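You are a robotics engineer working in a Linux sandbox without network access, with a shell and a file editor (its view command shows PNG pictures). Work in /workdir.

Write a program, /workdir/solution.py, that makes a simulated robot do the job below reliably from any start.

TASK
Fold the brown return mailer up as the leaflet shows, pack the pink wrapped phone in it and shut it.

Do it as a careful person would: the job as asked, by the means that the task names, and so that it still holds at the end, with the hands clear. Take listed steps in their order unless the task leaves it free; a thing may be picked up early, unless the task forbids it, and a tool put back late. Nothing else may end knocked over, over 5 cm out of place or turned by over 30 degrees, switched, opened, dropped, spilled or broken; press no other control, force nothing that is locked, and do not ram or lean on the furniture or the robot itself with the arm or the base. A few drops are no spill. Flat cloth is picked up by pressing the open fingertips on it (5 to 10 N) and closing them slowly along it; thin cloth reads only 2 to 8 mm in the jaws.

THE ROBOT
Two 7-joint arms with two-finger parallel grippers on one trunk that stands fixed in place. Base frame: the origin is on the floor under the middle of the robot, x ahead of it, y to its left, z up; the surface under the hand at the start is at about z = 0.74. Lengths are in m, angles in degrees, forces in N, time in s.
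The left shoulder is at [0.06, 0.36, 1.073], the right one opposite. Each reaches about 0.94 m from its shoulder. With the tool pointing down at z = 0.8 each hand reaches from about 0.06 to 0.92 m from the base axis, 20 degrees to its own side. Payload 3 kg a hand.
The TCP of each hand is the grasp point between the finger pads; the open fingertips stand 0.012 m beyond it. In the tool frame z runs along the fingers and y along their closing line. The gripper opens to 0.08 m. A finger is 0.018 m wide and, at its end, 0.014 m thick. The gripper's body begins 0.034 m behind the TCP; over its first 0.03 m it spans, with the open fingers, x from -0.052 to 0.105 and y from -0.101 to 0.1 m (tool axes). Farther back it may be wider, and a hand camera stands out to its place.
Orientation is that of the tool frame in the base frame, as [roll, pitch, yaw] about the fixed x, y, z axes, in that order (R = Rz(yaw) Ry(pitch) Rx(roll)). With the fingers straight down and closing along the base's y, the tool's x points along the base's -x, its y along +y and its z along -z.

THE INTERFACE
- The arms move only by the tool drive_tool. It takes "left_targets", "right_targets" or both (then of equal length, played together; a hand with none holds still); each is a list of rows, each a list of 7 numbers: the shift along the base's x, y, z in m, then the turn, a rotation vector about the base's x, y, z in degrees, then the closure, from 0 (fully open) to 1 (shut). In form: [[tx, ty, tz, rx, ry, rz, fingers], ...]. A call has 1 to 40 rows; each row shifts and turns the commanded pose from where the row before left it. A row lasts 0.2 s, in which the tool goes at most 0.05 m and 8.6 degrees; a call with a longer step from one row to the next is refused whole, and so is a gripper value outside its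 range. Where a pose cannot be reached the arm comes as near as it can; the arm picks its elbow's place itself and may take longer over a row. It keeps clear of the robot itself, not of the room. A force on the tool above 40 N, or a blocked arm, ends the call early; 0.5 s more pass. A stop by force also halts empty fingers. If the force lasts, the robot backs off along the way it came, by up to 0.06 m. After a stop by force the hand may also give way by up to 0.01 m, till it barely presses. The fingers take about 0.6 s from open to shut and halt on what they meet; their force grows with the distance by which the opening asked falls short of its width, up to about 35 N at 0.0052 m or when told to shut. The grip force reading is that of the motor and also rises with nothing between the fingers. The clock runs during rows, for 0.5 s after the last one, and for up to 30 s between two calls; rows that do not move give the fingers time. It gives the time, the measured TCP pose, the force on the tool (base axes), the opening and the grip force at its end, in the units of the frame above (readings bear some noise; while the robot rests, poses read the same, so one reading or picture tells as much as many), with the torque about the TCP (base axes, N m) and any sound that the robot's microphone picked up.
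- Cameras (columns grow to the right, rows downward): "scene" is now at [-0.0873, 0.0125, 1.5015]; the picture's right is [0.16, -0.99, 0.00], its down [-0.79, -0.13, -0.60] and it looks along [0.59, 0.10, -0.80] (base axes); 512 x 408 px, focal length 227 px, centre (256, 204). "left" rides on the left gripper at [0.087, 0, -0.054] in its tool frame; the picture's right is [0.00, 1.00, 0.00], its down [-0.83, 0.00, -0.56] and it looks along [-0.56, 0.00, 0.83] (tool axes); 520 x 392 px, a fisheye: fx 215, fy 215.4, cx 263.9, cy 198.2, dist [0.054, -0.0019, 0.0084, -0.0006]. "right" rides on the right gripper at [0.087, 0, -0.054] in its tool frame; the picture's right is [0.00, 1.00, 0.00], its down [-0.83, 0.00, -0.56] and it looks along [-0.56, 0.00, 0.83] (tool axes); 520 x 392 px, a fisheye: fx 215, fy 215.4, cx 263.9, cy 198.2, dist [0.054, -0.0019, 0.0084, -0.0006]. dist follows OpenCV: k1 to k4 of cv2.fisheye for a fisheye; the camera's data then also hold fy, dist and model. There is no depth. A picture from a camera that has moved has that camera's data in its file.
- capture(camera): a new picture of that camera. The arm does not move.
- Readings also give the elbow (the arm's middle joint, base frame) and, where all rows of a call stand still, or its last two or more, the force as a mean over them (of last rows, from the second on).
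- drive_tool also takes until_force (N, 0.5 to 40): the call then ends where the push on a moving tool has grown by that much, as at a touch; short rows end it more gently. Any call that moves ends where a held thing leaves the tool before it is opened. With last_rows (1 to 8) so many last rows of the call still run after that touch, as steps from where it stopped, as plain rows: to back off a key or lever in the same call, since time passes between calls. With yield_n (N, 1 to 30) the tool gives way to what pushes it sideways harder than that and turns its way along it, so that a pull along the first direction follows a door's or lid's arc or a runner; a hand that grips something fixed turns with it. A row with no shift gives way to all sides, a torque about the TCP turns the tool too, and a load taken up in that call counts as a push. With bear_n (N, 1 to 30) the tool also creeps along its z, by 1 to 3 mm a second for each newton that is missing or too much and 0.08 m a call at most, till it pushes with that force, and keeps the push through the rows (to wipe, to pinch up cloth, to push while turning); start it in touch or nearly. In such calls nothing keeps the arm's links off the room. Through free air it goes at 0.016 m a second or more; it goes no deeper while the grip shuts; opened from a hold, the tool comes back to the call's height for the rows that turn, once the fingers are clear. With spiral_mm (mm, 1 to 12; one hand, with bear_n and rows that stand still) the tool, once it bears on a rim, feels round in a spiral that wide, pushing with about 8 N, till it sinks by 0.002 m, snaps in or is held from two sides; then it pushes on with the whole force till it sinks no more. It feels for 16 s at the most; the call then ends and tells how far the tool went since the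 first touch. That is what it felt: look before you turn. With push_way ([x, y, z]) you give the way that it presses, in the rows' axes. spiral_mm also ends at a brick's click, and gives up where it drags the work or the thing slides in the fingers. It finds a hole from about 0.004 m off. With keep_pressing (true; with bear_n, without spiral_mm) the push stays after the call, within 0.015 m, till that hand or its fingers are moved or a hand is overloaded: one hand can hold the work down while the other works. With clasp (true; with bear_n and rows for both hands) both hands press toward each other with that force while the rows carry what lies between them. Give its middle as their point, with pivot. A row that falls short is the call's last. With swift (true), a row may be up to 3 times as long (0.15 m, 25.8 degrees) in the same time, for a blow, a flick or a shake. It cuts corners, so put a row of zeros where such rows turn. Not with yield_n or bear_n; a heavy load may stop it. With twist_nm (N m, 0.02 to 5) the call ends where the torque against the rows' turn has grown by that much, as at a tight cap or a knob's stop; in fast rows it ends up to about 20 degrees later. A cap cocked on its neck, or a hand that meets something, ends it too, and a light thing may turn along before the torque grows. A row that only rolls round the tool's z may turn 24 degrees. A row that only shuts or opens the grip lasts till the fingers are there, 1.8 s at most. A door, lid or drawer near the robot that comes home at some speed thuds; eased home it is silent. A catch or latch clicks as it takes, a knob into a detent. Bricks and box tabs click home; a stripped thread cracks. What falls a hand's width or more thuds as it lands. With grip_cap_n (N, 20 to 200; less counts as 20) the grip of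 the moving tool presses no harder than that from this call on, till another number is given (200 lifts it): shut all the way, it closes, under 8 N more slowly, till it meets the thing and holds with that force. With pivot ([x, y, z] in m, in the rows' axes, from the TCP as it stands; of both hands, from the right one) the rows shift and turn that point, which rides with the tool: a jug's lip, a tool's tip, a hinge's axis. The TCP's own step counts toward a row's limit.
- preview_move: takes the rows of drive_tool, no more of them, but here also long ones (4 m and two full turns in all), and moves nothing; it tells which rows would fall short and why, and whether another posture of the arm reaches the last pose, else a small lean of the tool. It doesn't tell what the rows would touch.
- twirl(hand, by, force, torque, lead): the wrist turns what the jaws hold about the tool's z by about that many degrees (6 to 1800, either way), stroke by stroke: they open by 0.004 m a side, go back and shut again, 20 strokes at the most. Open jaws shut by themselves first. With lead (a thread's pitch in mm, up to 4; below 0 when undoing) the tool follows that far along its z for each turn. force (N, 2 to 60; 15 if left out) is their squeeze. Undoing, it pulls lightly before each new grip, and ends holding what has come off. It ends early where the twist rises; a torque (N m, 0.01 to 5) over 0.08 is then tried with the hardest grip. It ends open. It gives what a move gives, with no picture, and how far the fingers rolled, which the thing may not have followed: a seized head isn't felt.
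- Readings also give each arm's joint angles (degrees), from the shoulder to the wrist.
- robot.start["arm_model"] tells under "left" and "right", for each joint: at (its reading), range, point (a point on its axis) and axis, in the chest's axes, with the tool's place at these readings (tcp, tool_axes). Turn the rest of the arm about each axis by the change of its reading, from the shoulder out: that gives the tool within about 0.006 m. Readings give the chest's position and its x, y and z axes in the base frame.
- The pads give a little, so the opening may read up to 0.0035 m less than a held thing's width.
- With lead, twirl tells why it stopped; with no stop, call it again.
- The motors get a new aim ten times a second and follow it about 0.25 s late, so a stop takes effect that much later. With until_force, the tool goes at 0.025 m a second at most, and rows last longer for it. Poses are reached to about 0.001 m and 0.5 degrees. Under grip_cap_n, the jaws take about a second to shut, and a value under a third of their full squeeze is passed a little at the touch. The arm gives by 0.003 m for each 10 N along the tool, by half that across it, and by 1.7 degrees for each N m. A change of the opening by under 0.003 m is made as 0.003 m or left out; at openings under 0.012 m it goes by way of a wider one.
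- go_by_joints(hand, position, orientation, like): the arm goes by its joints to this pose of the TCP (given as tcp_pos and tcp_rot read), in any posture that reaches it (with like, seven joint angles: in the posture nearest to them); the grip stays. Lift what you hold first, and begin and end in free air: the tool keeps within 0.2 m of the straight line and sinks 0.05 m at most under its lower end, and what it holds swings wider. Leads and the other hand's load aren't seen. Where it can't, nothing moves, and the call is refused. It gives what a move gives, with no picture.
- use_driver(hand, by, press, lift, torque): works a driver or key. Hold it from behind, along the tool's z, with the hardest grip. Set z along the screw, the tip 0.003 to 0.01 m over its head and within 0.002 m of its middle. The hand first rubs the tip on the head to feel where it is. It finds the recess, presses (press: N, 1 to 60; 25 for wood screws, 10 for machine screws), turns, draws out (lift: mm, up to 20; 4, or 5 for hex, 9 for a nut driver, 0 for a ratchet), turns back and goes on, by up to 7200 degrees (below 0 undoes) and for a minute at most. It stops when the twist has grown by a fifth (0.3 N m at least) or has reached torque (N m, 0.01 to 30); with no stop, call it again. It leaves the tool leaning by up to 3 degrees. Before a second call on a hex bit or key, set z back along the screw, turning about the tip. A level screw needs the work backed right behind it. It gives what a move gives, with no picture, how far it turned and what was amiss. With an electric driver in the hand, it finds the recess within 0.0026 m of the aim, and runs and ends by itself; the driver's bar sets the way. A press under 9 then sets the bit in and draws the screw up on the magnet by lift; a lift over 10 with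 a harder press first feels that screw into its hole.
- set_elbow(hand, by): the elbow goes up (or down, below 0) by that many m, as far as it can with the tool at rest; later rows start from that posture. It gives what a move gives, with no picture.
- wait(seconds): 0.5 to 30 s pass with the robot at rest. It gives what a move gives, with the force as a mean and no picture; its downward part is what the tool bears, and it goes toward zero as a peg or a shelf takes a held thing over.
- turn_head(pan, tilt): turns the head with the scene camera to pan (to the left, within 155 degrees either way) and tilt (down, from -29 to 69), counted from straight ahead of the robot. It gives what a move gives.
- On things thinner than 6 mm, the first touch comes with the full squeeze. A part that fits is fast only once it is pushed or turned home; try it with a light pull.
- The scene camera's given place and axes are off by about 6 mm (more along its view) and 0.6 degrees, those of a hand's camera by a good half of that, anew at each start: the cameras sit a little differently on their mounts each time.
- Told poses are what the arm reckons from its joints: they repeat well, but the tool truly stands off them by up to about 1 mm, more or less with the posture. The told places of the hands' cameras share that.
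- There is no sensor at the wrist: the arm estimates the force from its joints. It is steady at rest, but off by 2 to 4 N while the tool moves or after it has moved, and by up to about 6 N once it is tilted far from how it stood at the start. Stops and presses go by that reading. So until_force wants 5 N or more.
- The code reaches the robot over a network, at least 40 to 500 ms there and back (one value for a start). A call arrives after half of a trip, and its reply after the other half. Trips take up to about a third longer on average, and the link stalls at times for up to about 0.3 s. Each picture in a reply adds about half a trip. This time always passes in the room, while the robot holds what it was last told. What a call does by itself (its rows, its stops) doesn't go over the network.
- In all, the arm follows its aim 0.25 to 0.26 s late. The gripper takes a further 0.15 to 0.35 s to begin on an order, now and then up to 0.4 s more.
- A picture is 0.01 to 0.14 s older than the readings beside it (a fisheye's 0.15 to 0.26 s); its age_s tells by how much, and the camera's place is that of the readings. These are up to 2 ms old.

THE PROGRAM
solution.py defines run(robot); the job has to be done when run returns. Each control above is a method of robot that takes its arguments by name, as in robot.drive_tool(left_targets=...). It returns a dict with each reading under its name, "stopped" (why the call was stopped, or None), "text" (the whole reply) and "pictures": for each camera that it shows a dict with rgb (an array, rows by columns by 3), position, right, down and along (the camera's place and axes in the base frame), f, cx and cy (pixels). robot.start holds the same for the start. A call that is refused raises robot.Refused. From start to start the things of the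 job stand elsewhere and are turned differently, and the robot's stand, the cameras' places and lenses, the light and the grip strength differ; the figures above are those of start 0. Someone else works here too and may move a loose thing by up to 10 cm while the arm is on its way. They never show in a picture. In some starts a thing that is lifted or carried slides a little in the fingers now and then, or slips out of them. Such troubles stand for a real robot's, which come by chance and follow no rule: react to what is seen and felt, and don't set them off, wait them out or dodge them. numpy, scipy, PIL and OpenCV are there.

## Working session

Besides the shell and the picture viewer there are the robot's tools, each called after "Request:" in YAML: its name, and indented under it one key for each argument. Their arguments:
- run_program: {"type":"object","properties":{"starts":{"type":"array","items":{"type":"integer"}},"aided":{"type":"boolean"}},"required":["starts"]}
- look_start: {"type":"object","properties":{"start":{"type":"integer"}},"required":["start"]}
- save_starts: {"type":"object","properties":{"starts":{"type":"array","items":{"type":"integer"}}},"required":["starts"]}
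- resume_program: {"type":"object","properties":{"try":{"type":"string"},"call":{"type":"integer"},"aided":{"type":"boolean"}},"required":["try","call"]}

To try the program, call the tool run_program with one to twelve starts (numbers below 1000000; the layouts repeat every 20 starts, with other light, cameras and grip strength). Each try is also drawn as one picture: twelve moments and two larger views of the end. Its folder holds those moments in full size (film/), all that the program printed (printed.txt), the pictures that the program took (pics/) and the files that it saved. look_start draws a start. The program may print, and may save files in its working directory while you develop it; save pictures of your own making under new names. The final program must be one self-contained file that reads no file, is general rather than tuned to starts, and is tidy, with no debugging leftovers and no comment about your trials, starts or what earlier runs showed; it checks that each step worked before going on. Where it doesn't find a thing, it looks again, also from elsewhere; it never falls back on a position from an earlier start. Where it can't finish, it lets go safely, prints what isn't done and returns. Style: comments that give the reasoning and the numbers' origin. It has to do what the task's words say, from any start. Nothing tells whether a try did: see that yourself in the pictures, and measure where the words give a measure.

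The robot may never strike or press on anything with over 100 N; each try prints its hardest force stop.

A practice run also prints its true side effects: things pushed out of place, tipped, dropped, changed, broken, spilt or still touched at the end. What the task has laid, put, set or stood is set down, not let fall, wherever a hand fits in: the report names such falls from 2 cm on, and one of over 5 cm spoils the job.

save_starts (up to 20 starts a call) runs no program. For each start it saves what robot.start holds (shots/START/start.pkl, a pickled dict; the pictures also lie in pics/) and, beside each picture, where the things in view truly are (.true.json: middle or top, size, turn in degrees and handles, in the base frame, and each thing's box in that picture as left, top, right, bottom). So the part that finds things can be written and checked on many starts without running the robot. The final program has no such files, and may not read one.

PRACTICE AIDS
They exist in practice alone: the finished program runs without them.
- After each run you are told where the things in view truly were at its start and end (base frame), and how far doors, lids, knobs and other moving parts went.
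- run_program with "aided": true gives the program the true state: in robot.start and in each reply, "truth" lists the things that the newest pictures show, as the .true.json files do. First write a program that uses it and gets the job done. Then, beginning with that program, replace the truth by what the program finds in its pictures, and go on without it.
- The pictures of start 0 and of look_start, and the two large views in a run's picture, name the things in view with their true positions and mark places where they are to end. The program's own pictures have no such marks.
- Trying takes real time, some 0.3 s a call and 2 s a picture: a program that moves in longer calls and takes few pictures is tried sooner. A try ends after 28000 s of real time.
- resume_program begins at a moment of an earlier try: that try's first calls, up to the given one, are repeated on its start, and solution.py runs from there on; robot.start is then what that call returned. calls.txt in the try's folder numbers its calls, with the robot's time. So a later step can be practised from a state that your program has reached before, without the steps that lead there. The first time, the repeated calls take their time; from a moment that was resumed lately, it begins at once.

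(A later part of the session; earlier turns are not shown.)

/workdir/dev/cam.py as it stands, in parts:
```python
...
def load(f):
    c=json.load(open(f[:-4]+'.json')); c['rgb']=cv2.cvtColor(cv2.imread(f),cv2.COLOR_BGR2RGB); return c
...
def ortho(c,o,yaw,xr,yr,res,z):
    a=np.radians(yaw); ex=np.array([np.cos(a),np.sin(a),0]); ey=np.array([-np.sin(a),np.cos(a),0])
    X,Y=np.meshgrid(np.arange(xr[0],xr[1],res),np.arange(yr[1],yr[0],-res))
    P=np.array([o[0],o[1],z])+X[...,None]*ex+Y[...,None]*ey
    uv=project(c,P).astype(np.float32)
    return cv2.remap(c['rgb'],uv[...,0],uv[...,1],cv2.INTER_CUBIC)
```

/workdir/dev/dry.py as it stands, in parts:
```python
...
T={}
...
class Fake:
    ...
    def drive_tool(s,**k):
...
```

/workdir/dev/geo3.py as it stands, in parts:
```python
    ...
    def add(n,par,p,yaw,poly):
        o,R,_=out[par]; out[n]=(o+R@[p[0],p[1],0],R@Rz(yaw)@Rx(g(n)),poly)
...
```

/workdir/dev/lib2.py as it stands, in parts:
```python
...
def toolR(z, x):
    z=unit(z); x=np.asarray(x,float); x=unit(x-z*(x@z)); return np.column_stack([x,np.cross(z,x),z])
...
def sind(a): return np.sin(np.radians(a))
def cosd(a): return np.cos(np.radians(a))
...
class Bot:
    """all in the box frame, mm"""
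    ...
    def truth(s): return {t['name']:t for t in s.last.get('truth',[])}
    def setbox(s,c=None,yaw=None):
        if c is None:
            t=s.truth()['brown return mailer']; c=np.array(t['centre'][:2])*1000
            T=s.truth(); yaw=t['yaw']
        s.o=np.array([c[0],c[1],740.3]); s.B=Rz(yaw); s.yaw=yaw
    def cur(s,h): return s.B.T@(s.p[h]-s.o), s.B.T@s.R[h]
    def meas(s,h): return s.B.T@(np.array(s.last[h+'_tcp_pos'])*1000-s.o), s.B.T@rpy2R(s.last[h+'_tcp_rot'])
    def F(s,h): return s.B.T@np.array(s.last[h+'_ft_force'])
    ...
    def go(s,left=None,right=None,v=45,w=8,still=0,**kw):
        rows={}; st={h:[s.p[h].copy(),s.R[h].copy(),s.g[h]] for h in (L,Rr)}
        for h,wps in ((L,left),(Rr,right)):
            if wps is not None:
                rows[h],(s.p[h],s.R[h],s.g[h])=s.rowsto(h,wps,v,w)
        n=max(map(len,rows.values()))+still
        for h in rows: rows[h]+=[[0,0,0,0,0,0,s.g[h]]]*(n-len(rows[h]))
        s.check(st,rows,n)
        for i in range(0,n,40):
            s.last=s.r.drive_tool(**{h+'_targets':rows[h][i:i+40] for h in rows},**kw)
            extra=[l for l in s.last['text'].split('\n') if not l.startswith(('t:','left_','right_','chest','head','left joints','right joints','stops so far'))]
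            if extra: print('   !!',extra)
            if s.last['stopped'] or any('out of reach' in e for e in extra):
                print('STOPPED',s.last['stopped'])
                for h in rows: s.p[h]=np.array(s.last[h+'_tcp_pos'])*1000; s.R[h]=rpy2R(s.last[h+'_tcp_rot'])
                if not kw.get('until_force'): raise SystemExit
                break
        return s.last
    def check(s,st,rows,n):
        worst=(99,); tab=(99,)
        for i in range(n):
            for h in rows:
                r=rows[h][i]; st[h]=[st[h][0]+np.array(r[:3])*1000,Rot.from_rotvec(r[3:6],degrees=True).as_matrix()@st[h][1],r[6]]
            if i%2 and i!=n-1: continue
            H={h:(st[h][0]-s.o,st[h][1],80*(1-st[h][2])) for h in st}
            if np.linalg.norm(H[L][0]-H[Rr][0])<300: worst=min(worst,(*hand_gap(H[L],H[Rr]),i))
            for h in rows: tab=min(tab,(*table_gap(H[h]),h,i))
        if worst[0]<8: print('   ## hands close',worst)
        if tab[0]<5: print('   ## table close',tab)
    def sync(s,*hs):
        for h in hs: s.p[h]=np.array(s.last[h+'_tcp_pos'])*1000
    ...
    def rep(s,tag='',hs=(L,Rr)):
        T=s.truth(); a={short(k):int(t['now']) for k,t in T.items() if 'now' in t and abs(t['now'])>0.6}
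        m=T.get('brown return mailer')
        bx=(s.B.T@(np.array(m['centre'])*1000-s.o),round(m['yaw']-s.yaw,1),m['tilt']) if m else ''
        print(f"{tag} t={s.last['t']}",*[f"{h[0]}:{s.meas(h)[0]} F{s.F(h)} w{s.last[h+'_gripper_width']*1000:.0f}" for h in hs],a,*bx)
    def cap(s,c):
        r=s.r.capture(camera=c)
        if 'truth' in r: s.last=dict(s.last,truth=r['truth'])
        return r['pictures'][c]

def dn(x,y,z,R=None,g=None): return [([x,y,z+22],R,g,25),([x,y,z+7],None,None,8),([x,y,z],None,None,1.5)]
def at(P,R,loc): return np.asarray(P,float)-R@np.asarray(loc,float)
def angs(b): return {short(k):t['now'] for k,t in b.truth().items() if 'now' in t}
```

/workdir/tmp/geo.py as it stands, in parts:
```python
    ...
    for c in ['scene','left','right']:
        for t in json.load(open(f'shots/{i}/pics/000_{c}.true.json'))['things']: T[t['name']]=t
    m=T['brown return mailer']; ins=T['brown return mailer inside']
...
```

```bash
cd /workdir; cat > dev/prim.py <<'E'
Z=np.array([0,0,1.])
def Rflap(u,t,cam):
    """closing line along u (outward), tilted by t so that the outer finger is higher; camera toward cam"""
    u=np.asarray(u,float); return toolR(-Z*cosd(t)+u*sind(t),cam)
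def G(w): return float(np.clip(1-w/80,0,1))
def onehand(H,u,cam,Lf,top=65,depth=3.5,gap=4,dth=6,push=0.6,slide=0.6):
    """H: point on the hinge line (z=0). returns approach pose and rows"""
    H=np.array([H[0],H[1],0.]); u=np.array([u[0],u[1],0.])
    def pose(A,B):
        d=A-B; t=np.degrees(np.arctan2(d[1],d[0])); w=np.hypot(*d)-14
        e=d/np.hypot(*d); m=A-e*w/2
        R=Rflap(u,t,cam); return (H+u*m[0]+Z*m[1]-R[:,2]*12.4,R,G(w))
    A0=Lf+gap; B0=A0-93.9; zB=3-depth; zA=zB-1.6
    W=[pose(np.array([A0,zA]),np.array([B0,zB]))]
    n=3
    for i in range(1,n+1): W.append(pose(np.array([A0-(gap+1.5)*i/n,zA]),np.array([B0+(gap+1.5)*i/n,zB])))
    B1=B0+gap+1.5
    for i,a in enumerate(np.arange(dth,top+0.1,dth)):
        k=min(i+1,6)
        W.append(pose(np.array([Lf*cosd(a)-1.5-push*k,zA+Lf*sind(a)+min(a,20)/20*(depth-1)]),np.array([B1+slide*k,zB])))
    # the jaws lag the arm by about a row
    W=[(p,R,W[min(i+1,len(W)-1)][2] if i else g) for i,(p,R,g) in enumerate(W)]
    return W
def pose_now(b):
    m=b.truth()['brown return mailer']; return b.B.T@(np.array(m['centre'])*1000-b.o),m['yaw']-b.yaw
E
cat > dev/e15.py <<'E'
def run(robot):
    b=Bot(robot); b.setbox()
    b.go(right=[([300,0,250],)])
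    for name,H,u,cam,Lf,top in (('fwall',[-35,-51.4],[0,-1],[-1,0,0],44,66),('Lwing',[-82,160],[-1,0],[0,-1,0],34,66),('Lbear',[-90,67],[-1,0],[0,-1,0],46,66),('Linn',[-143,0],[-1,0],[0,-1,0],43.5,66)):
        W=onehand(H,u,cam,Lf,top)
        p,R,g=W[0]
        b.go(left=[(p+[0,0,90],R,0)]); b.cap('left'); b.setbox(); b.sync(L)
        b.go(left=dn(*p),still=1); b.rep('down',[L]); print(b.last['left_wrist_torque'])
        b.go(left=W[1:],w=8.5); b.rep('top',[L])
        p,R=b.cur(L); u3=np.array([*u,0])
        b.go(left=[(p+[0,0,6]+u3*6,None,0,10),(p+[0,0,60]+u3*6,Rflap(u3,0,cam),0)]); b.cap('left'); b.rep('free',[L])
E
cat dev/lib2.py dev/prim.py dev/e15.py > solution.py; python3 dev/dry.py 5 | cut -c1-150
```

```text
   !! ['']
   !! ['']
   !! ['']
down t=7.9 l:[-35.  -59.7  11. ] F[0. 0. 0.] w80 {} [0.  0.  0.7] 0.0 0
[0.0, 0.0, 0.0]
   ## table close (np.float64(-4.836944639600063), np.str_('body'), 'left', 13)
   !! ['']
top t=11.2 l:[-35.  -36.9  34.1] F[0. 0. 0.] w50 {} [0.  0.  0.7] 0.0 0
   ## table close (np.float64(1.163055360399973), np.str_('body'), 'left', 0)
   !! ['']
free t=12.9 l:[-35.  -42.9  94.1] F[0. 0. 0.] w80 {} [0.  0.  0.7] 0.0 0
   !! ['']
   !! ['']
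down t=18.5 l:[-80.3 160.   11. ] F[0. 0. 0.] w80 {} [0.  0.  0.7] 0.0 0
[0.0, 0.0, 0.0]
   !! ['']
top t=21.8 l:[-62.8 160.   29.7] F[0. 0. 0.] w50 {} [0.  0.  0.7] 0.0 0
   !! ['']
free t=23.3 l:[-68.8 160.   89.7] F[0. 0. 0.] w80 {} [0.  0.  0.7] 0.0 0
   !! ['']
   !! ['']
down t=27.1 l:[-100.3   67.    11. ] F[0. 0. 0.] w80 {} [0.  0.  0.7] 0.0 0
[0.0, 0.0, 0.0]
   ## table close (np.float64(-7.346253641762829), np.str_('body'), 'left', 13)
   !! ['']
top t=30.4 l:[-76.4  67.   34.9] F[0. 0. 0.] w51 {} [0.  0.  0.7] 0.0 0
   ## table close (np.float64(-1.3462536417628144), np.str_('body'), 'left', 0)
   !! ['']
free t=32.3 l:[-82.4  67.   94.9] F[0. 0. 0.] w80 {} [0.  0.  0.7] 0.0 0
   !! ['']
   !! ['']
down t=36.1 l:[-150.8    0.    11. ] F[0. 0. 0.] w80 {} [0.  0.  0.7] 0.0 0
[0.0, 0.0, 0.0]
   ## table close (np.float64(-4.200596634047059), np.str_('body'), 'left', 13)
   !! ['']
top t=39.4 l:[-128.2   -0.    33.9] F[0. 0. 0.] w50 {} [0.  0.  0.7] 0.0 0
   ## table close (np.float64(1.7994033659529407), np.str_('body'), 'left', 0)
   !! ['']
free t=41.1 l:[-134.2   -0.    93.9] F[0. 0. 0.] w80 {} [0.  0.  0.7] 0.0 0
```

Request:
run_program:
  starts: [5]
  aided: true

```text
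start 5: the program ran to its end; ended at 47 s after 25 calls; force stops 0; side effects: none; picture: runs/024_start5/film.png
truly, at the start (base frame, m): brown return mailer middle [0.392, 0.106, 0.741], turned -113.0 degrees; pink wrapped phone middle [0.368, -0.133, 0.751], turned 164.0 degrees; brown return mailer inside top [0.396, 0.104, 0.743], turned -113.0 degrees; brown return mailer left inner wall middle [0.456, 0.26, 0.741], turned to 0.0 degrees (shut 90.0, open 0.0); brown return mailer left wall top middle [0.447, 0.237, 0.741], turned to 0.0 degrees (shut 90.0, open 0.0); brown return mailer left outer wall middle [0.437, 0.213, 0.741], turned to -0.0 degrees (shut 90.0, open 0.0); brown return mailer left front ear middle [0.368, 0.237, 0.741], turned to -0.0 degrees (shut 90.0, open 0.0); brown return mailer left back ear middle [0.502, 0.181, 0.741], turned to 0.0 degrees (shut 90.0, open 0.0); brown return mailer left lid wing middle [0.566, 0.139, 0.741], turned to 0.0 degrees (shut 90.0, open 0.0); brown return mailer front wall middle [0.324, 0.135, 0.741], turned to 0.0 degrees (shut 90.0, open 0.0); brown return mailer back wall middle [0.46, 0.077, 0.741], turned to -0.0 degrees (shut 90.0, open 0.0); brown return mailer right lid wing middle [0.491, -0.041, 0.741], turned to 0.0 degrees (shut 90.0, open 0.0); red front shell middle [0.514, -0.368, 0.751], turned -90.0 degrees; brown return mailer lid middle [0.527, 0.049, 0.741], turned to -0.0 degrees (shut 90.0, open 0.0); brown return mailer right back ear middle [0.416, -0.025, 0.741], turned to 0.0 degrees (shut 90.0, open 0.0); white keypad middle [0.374, -0.368, 0.756], turned -90.0 degrees
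truly, at the end (base frame, m): brown return mailer middle [0.385, 0.091, 0.742], turned -114.0 degrees; pink wrapped phone middle [0.367, -0.135, 0.751], turned 165.0 degrees; brown return mailer inside top [0.389, 0.09, 0.743], turned -114.0 degrees; brown return mailer left wall top middle [0.442, 0.221, 0.742], turned to 0.2 degrees (shut 90.0, open 0.0); brown return mailer left outer wall middle [0.431, 0.197, 0.742], turned to -0.0 degrees (shut 90.0, open 0.0); brown return mailer left inner wall middle [0.452, 0.244, 0.742], turned to -0.1 degrees (shut 90.0, open 0.0); brown return mailer left back ear middle [0.496, 0.164, 0.742], turned to 0.3 degrees (shut 90.0, open 0.0); brown return mailer left front ear middle [0.363, 0.223, 0.742], turned to 0.0 degrees (shut 90.0, open 0.0); brown return mailer left lid wing middle [0.56, 0.121, 0.742], turned to 0.0 degrees (shut 90.0, open 0.0); brown return mailer back wall middle [0.453, 0.061, 0.742], turned to -0.0 degrees (shut 90.0, open 0.0); brown return mailer front wall middle [0.317, 0.121, 0.742], turned to 1.3 degrees (shut 90.0, open 0.0); brown return mailer lid middle [0.519, 0.032, 0.742], turned to 0.0 degrees (shut 90.0, open 0.0); brown return mailer right outer wall middle [0.338, -0.015, 0.742], turned to 0.0 degrees (shut 90.0, open 0.0); brown return mailer tuck flap middle [0.582, 0.005, 0.742], turned to 0.0 degrees (shut 90.0, open 0.0); brown return mailer right back ear middle [0.406, -0.04, 0.742], turned to 0.2 degrees (shut 90.0, open 0.0); brown return mailer right front ear middle [0.273, 0.018, 0.742], turned to 0.0 degrees (shut 90.0, open 0.0)
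truly, parts that move: brown return mailer left inner wall turns from 90 (shut) to 0 (open) degrees: 0 at the start, -0.3 to 0 on the way, -0.1 at the end; brown return mailer left wall top turns from 90 (shut) to 0 (open) degrees: 0 at the start, 0 to 0.2 on the way, 0.2 at the end; brown return mailer left outer wall turns from 90 (shut) to 0 (open) degrees: -0 at the start, -0 to 0.1 on the way, -0 at the end; brown return mailer left front ear turns from 90 (shut) to 0 (open) degrees: -0 at the start, -0 to -0 on the way, 0 at the end; brown return mailer left back ear turns from 90 (shut) to 0 (open) degrees: 0 at the start, 0 to 0.3 on the way, 0.3 at the end; brown return mailer left lid wing turns from 90 (shut) to 0 (open) degrees: 0 at the start, 0 to 0 on the way, 0 at the end; brown return mailer front wall turns from 90 (shut) to 0 (open) degrees: 0 at the start, 0 to 1.3 on the way, 1.3 at the end; brown return mailer back wall turns from 90 (shut) to 0 (open) degrees: -0 at the start, -0 to -0 on the way, -0 at the end
down t=8.3 l:[-35.3 -59.1  14. ] F[-0.5 -1.9  5.8] w80 {} [0.  0.  0.7] 0.0 0
[-0.14, -0.29, 0.03]
   ## table close (np.float64(-4.836944639600063), np.str_('body'), 'left', 13)
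top t=12.1 l:[-34.9 -36.8  36.3] F[-1.  -1.7  4.6] w49 {'fwall': 1} [1.5 1.7 0.7] 0.0 0
   ## table close (np.float64(1.163055360399973), np.str_('body'), 'left', 0)
free t=14.1 l:[-35.2 -43.1  94.7] F[ 0.5  0.1 -1.6] w80 {'fwall': 1} [0.5 1.3 0.7] 0.0 0
down t=20.3 l:[-80.1 160.6  14. ] F[ 0.7 -3.8  5.8] w80 {'fwall': 1} [0.  0.  1.7] 0.0 0
[-0.2, -0.09, -0.09]
top t=23.9 l:[-62.4 160.5  32.7] F[0.6 0.1 4.5] w52 {'fwall': 1} [ 2.6 -1.1  1.7] -1.0 0
free t=25.7 l:[-69.2 160.   89.9] F[ 2.5  0.6 -1.7] w80 {'fwall': 1} [ 1.7 -1.5  1.7] -1.0 0
down t=30.8 l:[-100.    68.3   14.1] F[-0.8 -3.5  5.9] w80 {'fwall': 1} [0.  0.  1.7] 0.0 0
[-0.36, 0.03, -0.14]
   ## table close (np.float64(-7.346253641762807), np.str_('body'), 'left', 13)
top t=34.4 l:[-76.4  68.4  37.5] F[-3.8  1.6  7.4] w51 {'fwall': 1} [ 6.7 -0.3  1.7] 0.0 0
   ## table close (np.float64(-1.3462536417628144), np.str_('body'), 'left', 0)
free t=36.4 l:[-81.6  68.1  94.3] F[-1.2  1.7 -1.7] w80 {'fwall': 1} [12.1 -0.1  1.7] 0.0 0
down t=40.7 l:[-150.9    0.7   15.1] F[ 2.6 -4.2 10.9] w80 {'fwall': 1} [0.  0.  1.7] 0.0 0
[0.19, -0.39, 0.07]
   ## table close (np.float64(-4.200596634047059), np.str_('body'), 'left', 13)
top t=45.2 l:[-128.4    0.6   36.2] F[-3.2  1.   7. ] w51 {'fwall': 1} [ 2.2 -0.1  1.7] 0.0 0
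   ## table close (np.float64(1.7994033659529407), np.str_('body'), 'left', 0)
free t=47.1 l:[-134.1    0.5   94.3] F[ 0.7 -0.7 -1.2] w80 {'fwall': 1} [ 2.2 -0.1  1.7] 0.0 0
```

```bash
cd /workdir; cat > dev/e16.py <<'E'
def run(robot):
    b=Bot(robot); b.setbox()
    b.go(right=[([300,0,250],)])
    def st(tag,name):
        p,R=b.meas(L); w=b.last['left_gripper_width']*1000
        s=np.sign(R[:,1]@u3); A=p+R@[0,s*w/2,12.4]; B=p+R@[0,-s*(w/2+14),12.4]; c,_=pose_now(b); h=np.array([*H,0])
        print(tag,'A',np.array([(A-h)@u3,A[2]]),'B',np.array([(B-h)@u3,B[2]]),'w %.1f'%w,'F',np.array([b.F(L)@u3,b.F(L)[2]]),'gf',b.last['left_grasp_force'],'blank %.1f'%(c@u3),angs(b).get(name))
    for name,H,u,cam,Lf,top,split in (('fwall',[-35,-51.4],[0,-1],[-1,0,0],44,60,1),('Lwing',[-82,160],[-1,0],[0,-1,0],34,60,0),('Lbear',[-90,67],[-1,0],[0,-1,0],46,60,0)):
        W=onehand(H,u,cam,Lf,top,depth=6); u3=np.array([*u,0])
        p,R,g=W[0]
        b.go(left=[(p+[0,0,90],R,0)]); b.cap('left'); b.setbox(); b.sync(L)
        b.go(left=dn(*p),still=1); st('down',name)
        b.go(left=W[1:4]); st('closed',name)
        if split:
            for i in range(4,len(W),2): b.go(left=W[i:i+2],w=8.5); st(i,name)
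        else: b.go(left=W[4:],w=8.5); st('top',name)
        p,R=b.cur(L)
        b.go(left=[(p+[0,0,8]+u3*6,None,0,10),(p+[0,0,60]+u3*6,Rflap(u3,0,cam),0)]); b.cap('left'); st('free',name)
E
sed -i "s/if worst\[0\]<8: print('   ## hands close',worst)/if worst[0]<8: print('   ## hands %.0f %s %s row %d'%worst)/; s/if tab\[0\]<5: print('   ## table close',tab)/if tab[0]<-3: print('   ## table %.0f %s %s row %d'%tab)/; s/if not l.startswith/if l and not l.startswith/" dev/lib2.py
cat dev/lib2.py dev/prim.py dev/e16.py > solution.py; python3 dev/dry.py 5 | cut -c1-150|head -12
```

```text
down A [48.  -4.6] B [-45.9  -3. ] w 80.0 F [0. 0.] gf 0.0 blank 0.0 0.0
closed A [41.8 -4.6] B [-39.7  -3. ] w 67.6 F [0. 0.] gf 0.0 blank 0.0 0.0
4 A [39.7  7.5] B [-38.5  -2.9] w 64.9 F [0. 0.] gf 0.0 blank 0.0 0.0
6 A [35.4 18. ] B [-37.1  -2.7] w 61.4 F [0. 0.] gf 0.0 blank 0.0 0.0
8 A [30. 26.] B [-36.3  -2.8] w 58.3 F [0. 0.] gf 0.0 blank 0.0 0.0
10 A [23.7 32.7] B [-36.2  -2.6] w 55.5 F [0. 0.] gf 0.0 blank 0.0 0.0
   ## table -4 body left row 1
12 A [16.9 38.5] B [-36.8  -3. ] w 53.9 F [0. 0.] gf 0.0 blank 0.0 0.0
free A [34.  79.4] B [-60.   79.4] w 80.0 F [0. 0.] gf 0.0 blank 0.0 0.0
down A [38.  -4.6] B [-55.9  -3. ] w 80.0 F [0. 0.] gf 0.0 blank 0.0 0.0
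closed A [31.8 -4.6] B [-49.7  -3. ] w 67.6 F [0. 0.] gf 0.0 blank 0.0 0.0
top A [11.9 29.8] B [-46.8  -3. ] w 53.3 F [0. 0.] gf 0.0 blank 0.0 0.0
```

Request:
run_program:
  starts: [5]
  aided: true

```text
start 5: the program ran to its end; ended at 49 s after 26 calls; force stops 0; side effects: none; picture: runs/025_start5/film.png
truly, at the start (base frame, m): brown return mailer middle [0.392, 0.106, 0.741], turned -113.0 degrees; pink wrapped phone middle [0.368, -0.133, 0.751], turned 164.0 degrees; brown return mailer inside top [0.396, 0.104, 0.743], turned -113.0 degrees; brown return mailer left inner wall middle [0.456, 0.26, 0.741], turned to 0.0 degrees (shut 90.0, open 0.0); brown return mailer left wall top middle [0.447, 0.237, 0.741], turned to 0.0 degrees (shut 90.0, open 0.0); brown return mailer left outer wall middle [0.437, 0.213, 0.741], turned to -0.0 degrees (shut 90.0, open 0.0); brown return mailer left front ear middle [0.368, 0.237, 0.741], turned to -0.0 degrees (shut 90.0, open 0.0); brown return mailer left back ear middle [0.502, 0.181, 0.741], turned to 0.0 degrees (shut 90.0, open 0.0); brown return mailer left lid wing middle [0.566, 0.139, 0.741], turned to 0.0 degrees (shut 90.0, open 0.0); brown return mailer front wall middle [0.324, 0.135, 0.741], turned to 0.0 degrees (shut 90.0, open 0.0); brown return mailer back wall middle [0.46, 0.077, 0.741], turned to -0.0 degrees (shut 90.0, open 0.0); brown return mailer right lid wing middle [0.491, -0.041, 0.741], turned to 0.0 degrees (shut 90.0, open 0.0); red front shell middle [0.514, -0.368, 0.751], turned -90.0 degrees; brown return mailer lid middle [0.527, 0.049, 0.741], turned to -0.0 degrees (shut 90.0, open 0.0); brown return mailer right back ear middle [0.416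, -0.025, 0.741], turned to 0.0 degrees (shut 90.0, open 0.0); white keypad middle [0.374, -0.368, 0.756], turned -90.0 degrees
truly, at the end (base frame, m): brown return mailer middle [0.385, 0.093, 0.741], turned -114.0 degrees; pink wrapped phone middle [0.368, -0.133, 0.751], turned 164.0 degrees; brown return mailer inside top [0.389, 0.092, 0.743], turned -114.0 degrees; brown return mailer left back ear middle [0.497, 0.166, 0.742], turned to 0.5 degrees (shut 90.0, open 0.0); brown return mailer left outer wall middle [0.432, 0.199, 0.742], turned to 0.0 degrees (shut 90.0, open 0.0); brown return mailer left lid wing middle [0.56, 0.122, 0.742], turned to 1.3 degrees (shut 90.0, open 0.0); brown return mailer left wall top middle [0.443, 0.223, 0.742], turned to -0.0 degrees (shut 90.0, open 0.0); brown return mailer back wall middle [0.453, 0.063, 0.742], turned to 0.0 degrees (shut 90.0, open 0.0); brown return mailer left inner wall middle [0.453, 0.246, 0.742], turned to -0.0 degrees (shut 90.0, open 0.0); brown return mailer lid middle [0.519, 0.034, 0.742], turned to 0.0 degrees (shut 90.0, open 0.0); brown return mailer left front ear middle [0.364, 0.225, 0.742], turned to 0.0 degrees (shut 90.0, open 0.0); brown return mailer front wall middle [0.318, 0.123, 0.742], turned to 1.2 degrees (shut 90.0, open 0.0); brown return mailer tuck flap middle [0.581, 0.005, 0.742], turned to 0.1 degrees (shut 90.0, open 0.0); brown return mailer right back ear middle [0.406, -0.038, 0.742], turned to 0.1 degrees (shut 90.0, open 0.0); brown return mailer right lid wing middle [0.48, -0.056, 0.742], turned to 0.1 degrees (shut 90.0, open 0.0); brown return mailer right outer wall middle [0.338, -0.013, 0.742], turned to 0.0 degrees (shut 90.0, open 0.0)
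truly, parts that move: brown return mailer left inner wall turns from 90 (shut) to 0 (open) degrees: 0 at the start, 0 to 0 on the way, -0 at the end; brown return mailer left wall top turns from 90 (shut) to 0 (open) degrees: 0 at the start, 0 to 0 on the way, -0 at the end; brown return mailer left outer wall turns from 90 (shut) to 0 (open) degrees: -0 at the start, -0 to -0 on the way, 0 at the end; brown return mailer left front ear turns from 90 (shut) to 0 (open) degrees: -0 at the start, -0 to -0 on the way, 0 at the end; brown return mailer left back ear turns from 90 (shut) to 0 (open) degrees: 0 at the start, 0 to 0.5 on the way, 0.5 at the end; brown return mailer left lid wing turns from 90 (shut) to 0 (open) degrees: 0 at the start, 0 to 1.3 on the way, 1.3 at the end; brown return mailer front wall turns from 90 (shut) to 0 (open) degrees: 0 at the start, 0 to 1.3 on the way, 1.2 at the end; brown return mailer back wall turns from 90 (shut) to 0 (open) degrees: -0 at the start, -0.1 to -0 on the way, 0 at the end
down A [47.4  0.2] B [-46.2   2.8] w 79.6 F [ 0.1 13.4] gf 0.0 blank 0.0 0.0
closed A [43.3  0.2] B [-41.8   2.9] w 71.2 F [ 2.6 14.9] gf 9.4 blank -1.3 0.2
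4 A [38.6 10.9] B [-40.2   1.6] w 65.3 F [-0.5  6. ] gf 0.0 blank -3.5 1.3
6 A [33.4 21.5] B [-39.1   1.9] w 61.1 F [-1.3  9.7] gf 0.1 blank -3.2 1.3
8 A [27.8 29.5] B [-38.3   1.8] w 57.7 F [-3.   7.2] gf 0.0 blank -2.2 1.3
10 A [21.1 35.8] B [-38.1   1.9] w 54.3 F [-3.1  8.6] gf 0.1 blank -2.2 1.3
   ## table -4 body left row 1
12 A [15.5 42.6] B [-38.1   2. ] w 53.3 F [1.6 7.2] gf 0.1 blank -2.2 1.3
free A [34.4 80.3] B [-59.7  80.5] w 80.1 F [-0.6 -1.5] gf 0.0 blank -0.9 1.3
down A [38.   0.3] B [-55.7   2.9] w 79.8 F [-0.4  7.4] gf 0.0 blank -0.9 0.0
closed A [35.1  0.3] B [-50.6   2.9] w 71.8 F [1.3 9.6] gf 8.9 blank -0.9 0.1
top A [11.4 33.1] B [-45.9   2. ] w 51.2 F [4.4 9.7] gf 0.2 blank -3.5 1.3
free A [28.6 74.8] B [-65.5  74.8] w 80.1 F [ 0.5 -2.1] gf 0.1 blank -6.2 1.3
down A [50.2  0.1] B [-43.5   2.7] w 79.8 F [-0.1 12. ] gf 0.1 blank 0.0 0.1
closed A [46.   0.1] B [-38.2   2.7] w 70.2 F [ 1. 10.] gf 6.6 blank -1.3 -0.0
   ## table -6 body left row 9
top A [18.3 42.5] B [-32.9   1.6] w 51.5 F [ 6.2 11.5] gf 0.0 blank -9.8 0.5
free A [33.9 80.8] B [-60.2  80.5] w 80.1 F [-1.8 -0.9] gf 0.2 blank -8.9 0.5
```

```bash
cd /workdir; cat > dev/e17.py <<'E'
def run(robot):
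    b=Bot(robot); b.setbox()
    RR=toolR([-sind(20),0,-cosd(20)],[1,0,0])
    def RT(t): return toolR([0,sind(t),-cosd(t)],[-1,0,0])
    R=RT(3); sg=-np.sign(R[1,1]); toe=[0,sg*40,12.4]
    X=-25
    b.go(left=[(at([X,-100,110],R,toe),R,0)],right=[([70,0,120],RR,0.3)])
    b.cap('left'); b.setbox(); b.sync(L)
    p=at([X,-99,0.7],R,toe)
    b.go(left=dn(*p),right=dn(*at([62,0,-9],RR,[9,0,12.4])),still=1)
    def st(tag):
        p,Rm=b.meas(L); T=p+Rm@np.array(toe); c,yw=pose_now(b); a=angs(b)['fwall']
        print(tag,'toe',T[1:],'F',b.F(L)[1:],'blank %.1f %.0f'%(c[1],yw),'ang',a,'edge z %.1f'%(1.5+44*sind(a)-1.5*cosd(a)),'t',b.last['t'])
    N=7; w=list(b.B@[0,1,0])
    b.last=robot.drive_tool(left_targets=[[0]*7]*5,bear_n=N,push_way=w); st('touch')
    for k in range(7):
        b.last=robot.drive_tool(left_targets=[[0,0,0.002,0,0,0,0]]*2,bear_n=N,push_way=w); st(k)
        if angs(b)['fwall']<2 and k>0: break
    print(b.last['text'][-300:])
E
cat dev/lib2.py dev/prim.py dev/e17.py > solution.py
```

```text
(no output)
```

Request:
run_program:
  starts: [5]
  aided: true

```text
start 5: the program ran to its end; ended at 10 s after 6 calls; force stops 0; side effects: return box is still touched; picture: runs/026_start5/film.png
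truly, at the start (base frame, m): brown return mailer middle [0.392, 0.106, 0.741], turned -113.0 degrees; pink wrapped phone middle [0.368, -0.133, 0.751], turned 164.0 degrees; brown return mailer inside top [0.396, 0.104, 0.743], turned -113.0 degrees; brown return mailer left inner wall middle [0.456, 0.26, 0.741], turned to 0.0 degrees (shut 90.0, open 0.0); brown return mailer left wall top middle [0.447, 0.237, 0.741], turned to 0.0 degrees (shut 90.0, open 0.0); brown return mailer left outer wall middle [0.437, 0.213, 0.741], turned to -0.0 degrees (shut 90.0, open 0.0); brown return mailer left front ear middle [0.368, 0.237, 0.741], turned to -0.0 degrees (shut 90.0, open 0.0); brown return mailer left back ear middle [0.502, 0.181, 0.741], turned to 0.0 degrees (shut 90.0, open 0.0); brown return mailer left lid wing middle [0.566, 0.139, 0.741], turned to 0.0 degrees (shut 90.0, open 0.0); brown return mailer front wall middle [0.324, 0.135, 0.741], turned to 0.0 degrees (shut 90.0, open 0.0); brown return mailer back wall middle [0.46, 0.077, 0.741], turned to -0.0 degrees (shut 90.0, open 0.0); brown return mailer right lid wing middle [0.491, -0.041, 0.741], turned to 0.0 degrees (shut 90.0, open 0.0); red front shell middle [0.514, -0.368, 0.751], turned -90.0 degrees; brown return mailer lid middle [0.527, 0.049, 0.741], turned to -0.0 degrees (shut 90.0, open 0.0); brown return mailer right back ear middle [0.416, -0.025, 0.741], turned to 0.0 degrees (shut 90.0, open 0.0); white keypad middle [0.374, -0.368, 0.756], turned -90.0 degrees
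truly, at the end (base frame, m): brown return mailer middle [0.394, 0.105, 0.741], turned -113.0 degrees; pink wrapped phone middle [0.368, -0.133, 0.751], turned 164.0 degrees; brown return mailer inside top [0.398, 0.104, 0.743], turned -113.0 degrees; brown return mailer front wall middle [0.327, 0.135, 0.742], turned to 1.0 degrees (shut 90.0, open 0.0); brown return mailer right outer wall middle [0.348, -0.001, 0.742], turned to 0.0 degrees (shut 90.0, open 0.0); brown return mailer right wall top middle [0.338, -0.025, 0.742], turned to -0.0 degrees (shut 90.0, open 0.0); brown return mailer right front ear middle [0.283, 0.032, 0.742], turned to 0.0 degrees (shut 90.0, open 0.0); brown return mailer left front ear middle [0.372, 0.237, 0.742], turned to 0.0 degrees (shut 90.0, open 0.0); brown return mailer right back ear middle [0.416, -0.026, 0.742], turned to 0.0 degrees (shut 90.0, open 0.0); brown return mailer back wall middle [0.462, 0.076, 0.742], turned to 0.0 degrees (shut 90.0, open 0.0); brown return mailer left outer wall middle [0.441, 0.212, 0.742], turned to 0.0 degrees (shut 90.0, open 0.0); brown return mailer right inner wall middle [0.328, -0.048, 0.742], turned to -0.0 degrees (shut 90.0, open 0.0); brown return mailer left wall top middle [0.451, 0.236, 0.742], turned to -0.0 degrees (shut 90.0, open 0.0); brown return mailer left inner wall middle [0.461, 0.258, 0.742], turned to -0.0 degrees (shut 90.0, open 0.0); brown return mailer left back ear middle [0.506, 0.179, 0.742], turned to 0.0 degrees (shut 90.0, open 0.0); brown return mailer right lid wing middle [0.491, -0.043, 0.742], turned to 0.0 degrees (shut 90.0, open 0.0)
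truly, parts that move: brown return mailer left inner wall turns from 90 (shut) to 0 (open) degrees: 0 at the start, 0 to 0 on the way, -0 at the end; brown return mailer left wall top turns from 90 (shut) to 0 (open) degrees: 0 at the start, 0 to 0 on the way, -0 at the end; brown return mailer left outer wall turns from 90 (shut) to 0 (open) degrees: -0 at the start, -0 to -0 on the way, 0 at the end; brown return mailer left front ear turns from 90 (shut) to 0 (open) degrees: -0 at the start, -0 to -0 on the way, 0 at the end; brown return mailer left back ear turns from 90 (shut) to 0 (open) degrees: 0 at the start, 0 to 0 on the way, 0 at the end; brown return mailer left lid wing turns from 90 (shut) to 0 (open) degrees: 0 at the start, 0 to 0 on the way, 0 at the end; brown return mailer front wall turns from 90 (shut) to 0 (open) degrees: 0 at the start, 0 to 3.8 on the way, 1 at the end; brown return mailer back wall turns from 90 (shut) to 0 (open) degrees: -0 at the start, -0 to -0 on the way, 0 at the end
touch toe [-94.    0.6] F [-5.8 -3.4] blank 1.8 0 ang 0.0 edge z 0.0 t 8.4
0 toe [-93.3   4.2] F [-6.1 -5.1] blank 2.2 0 ang 3.8 edge z 2.9 t 9.4
1 toe [-89.8   9.4] F [ 1.  -3.2] blank 2.2 0 ang 1.0 edge z 0.8 t 10.4
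es: [37.9, 33.6, 15.3, 140.7, 11.3, -13.2, -28.6]
right_elbow: [0.237, -0.1949, 1.2919]
left joints allow a turn about the tool's z of: [190.0, -80.0]
chest position: [-0.0004, -0.0002, 1.0732]
chest axes: [[1.0, 0.0, 0.0004], [0.0, 1.0, 0.0001], [-0.0004, -0.0001, 1.0]]
head pan, tilt: [-4.9, 59.0]
```

```bash
cd /workdir; python3 - <<'E'
import json,pickle,numpy as np,sys,cv2
sys.path.insert(0,'dev'); from cam import *
names=set()
for i in range(20):
    for c in ['scene','left','right']:
        for t in json.load(open(f'shots/{i}/pics/000_{c}.true.json'))['things']: names.add(t['name'])
print([n for n in names if 'mailer' not in n])
ims=[]
for i in range(20):
    c=load(f'shots/{i}/pics/000_scene.png')
    im=ortho(c,[0,0],-90,(-0.7,0.5),(0.1,1.0),0.004,0.7403)[...,::-1].copy()
    for x in (0.2,0.4,0.6,0.8): cv2.line(im,(0,int((1-x)/0.004)),(6,int((1-x)/0.004)),(0,255,255))
    for y in (-0.4,-.2,0,.2,.4,.6): cv2.line(im,(int((0.7-y)/0.004),218),(int((0.7-y)/0.004),225),(0,255,255) if y else (0,0,255))
    cv2.putText(im,str(i),(8,14),0,0.5,(0,255,255),1); ims.append(im[:225,:300])
cv2.imwrite('tmp/a.png',np.vstack([np.hstack(ims[r:r+5]) for r in range(0,20,5)]))
E
```

```text
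['magnifying glass', 'tape dispenser', 'leaflet', 'white keypad', 'pink wrapped phone', 'small display', 'green keypad board', 'red front shell', 'large parts board']
```

View /workdir/tmp/a.png

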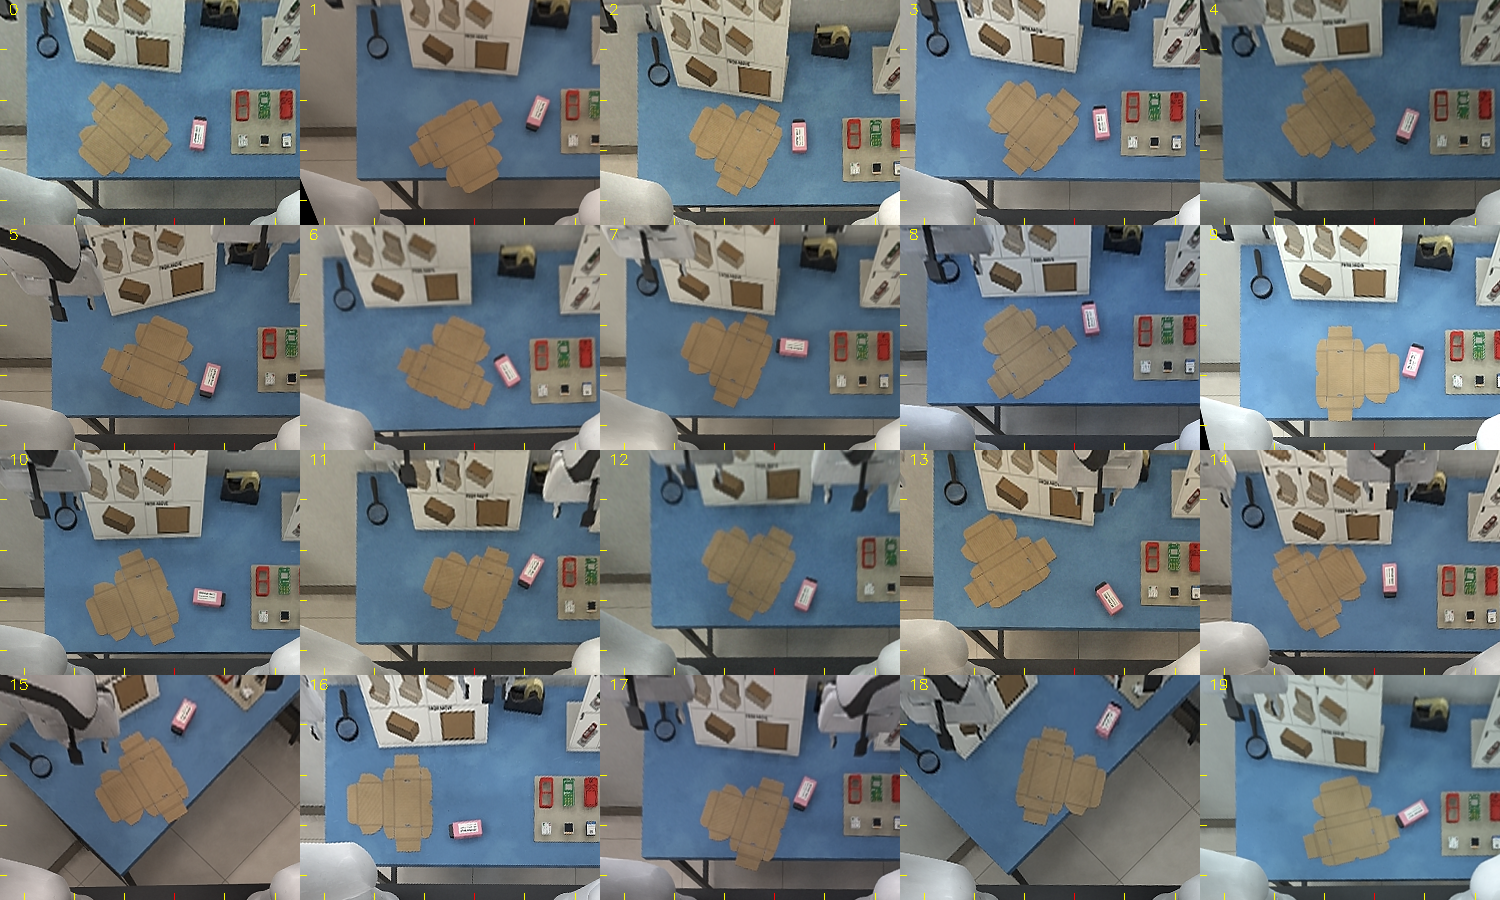

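```bash
cd /workdir; cat >> dev/prim.py <<'E'
def padpose(H,u,cam,U,z,t=-3,w=80):
    """outer finger's toe at distance U outside the hinge point H, height z"""
    u=np.array([u[0],u[1],0.]); R=Rflap(u,t,cam); e=u*cosd(t)+Z*sind(t)
    return (np.array([H[0],H[1],0.])+u*U+Z*z-e*w/2-R[:,2]*12.4,R,G(w))
def strut(H,u,cam,Lf,pre,top,z0=0.4,dth=6,gap=5,dwell=2):
    W=[padpose(H,u,cam,Lf+gap,z0)]
    W+=[padpose(H,u,cam,Lf+gap-(gap+pre)*k/3,z0) for k in (1,2,3)]+[padpose(H,u,cam,Lf-pre,z0)]*dwell
    for a in np.arange(dth,top+.1,dth):
        r=Lf-pre*np.interp(a,[0,20,60],[1,1,0.3]); W.append(padpose(H,u,cam,r*cosd(a),z0+r*sind(a)))
    return W
def brief(b): return {k:round(v) for k,v in angs(b).items() if abs(v)>1.5}
E
cat > dev/e18.py <<'E'
def run(robot):
    b=Bot(robot); b.setbox()
    if abs(b.yaw)<10:
        A=([25,196.3],[0,1],[-1,0,0],39); B=([25,-51.4],[0,-1],[-1,0,0],44)
    else:
        A=([-143,0],[-1,0],[0,-1,0],43.5); B=([143,0],[1,0],[0,-1,0],43.5)
    WA=strut(*A,4.5,60); WB=strut(*B,4.5,60)
    up=lambda w:(w[0]+[0,0,90],w[1],0)
    b.go(left=[up(WA[0])],right=[up(WB[0])]); b.cap('left'); b.setbox(); b.sync(L,Rr)
    b.go(left=dn(*WA[0][0]),right=dn(*WB[0][0])); b.cap('right'); b.cap('scene'); b.rep('down')
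    b.go(left=WA[1:6],right=WB[1:6]); b.rep('squeezed')
    b.go(left=WA[6:11],right=WB[6:11]); b.rep('30')
    b.go(left=WA[11:],right=WB[11:]); b.rep('60')
    b.go(left=[(b.cur(L)[0]+np.array([*A[1],0])*30,)],right=[(b.cur(Rr)[0]+np.array([*B[1],0])*30,)],v=8); b.rep('free'); b.cap('left'); print(brief(b)); b.cap('right'); print(brief(b))
E
cat dev/lib2.py dev/prim.py dev/e18.py > solution.py; python3 dev/dry.py 16 | grep '##';  python3 dev/dry.py 13 | grep '##'
```

```text
(no output)
```

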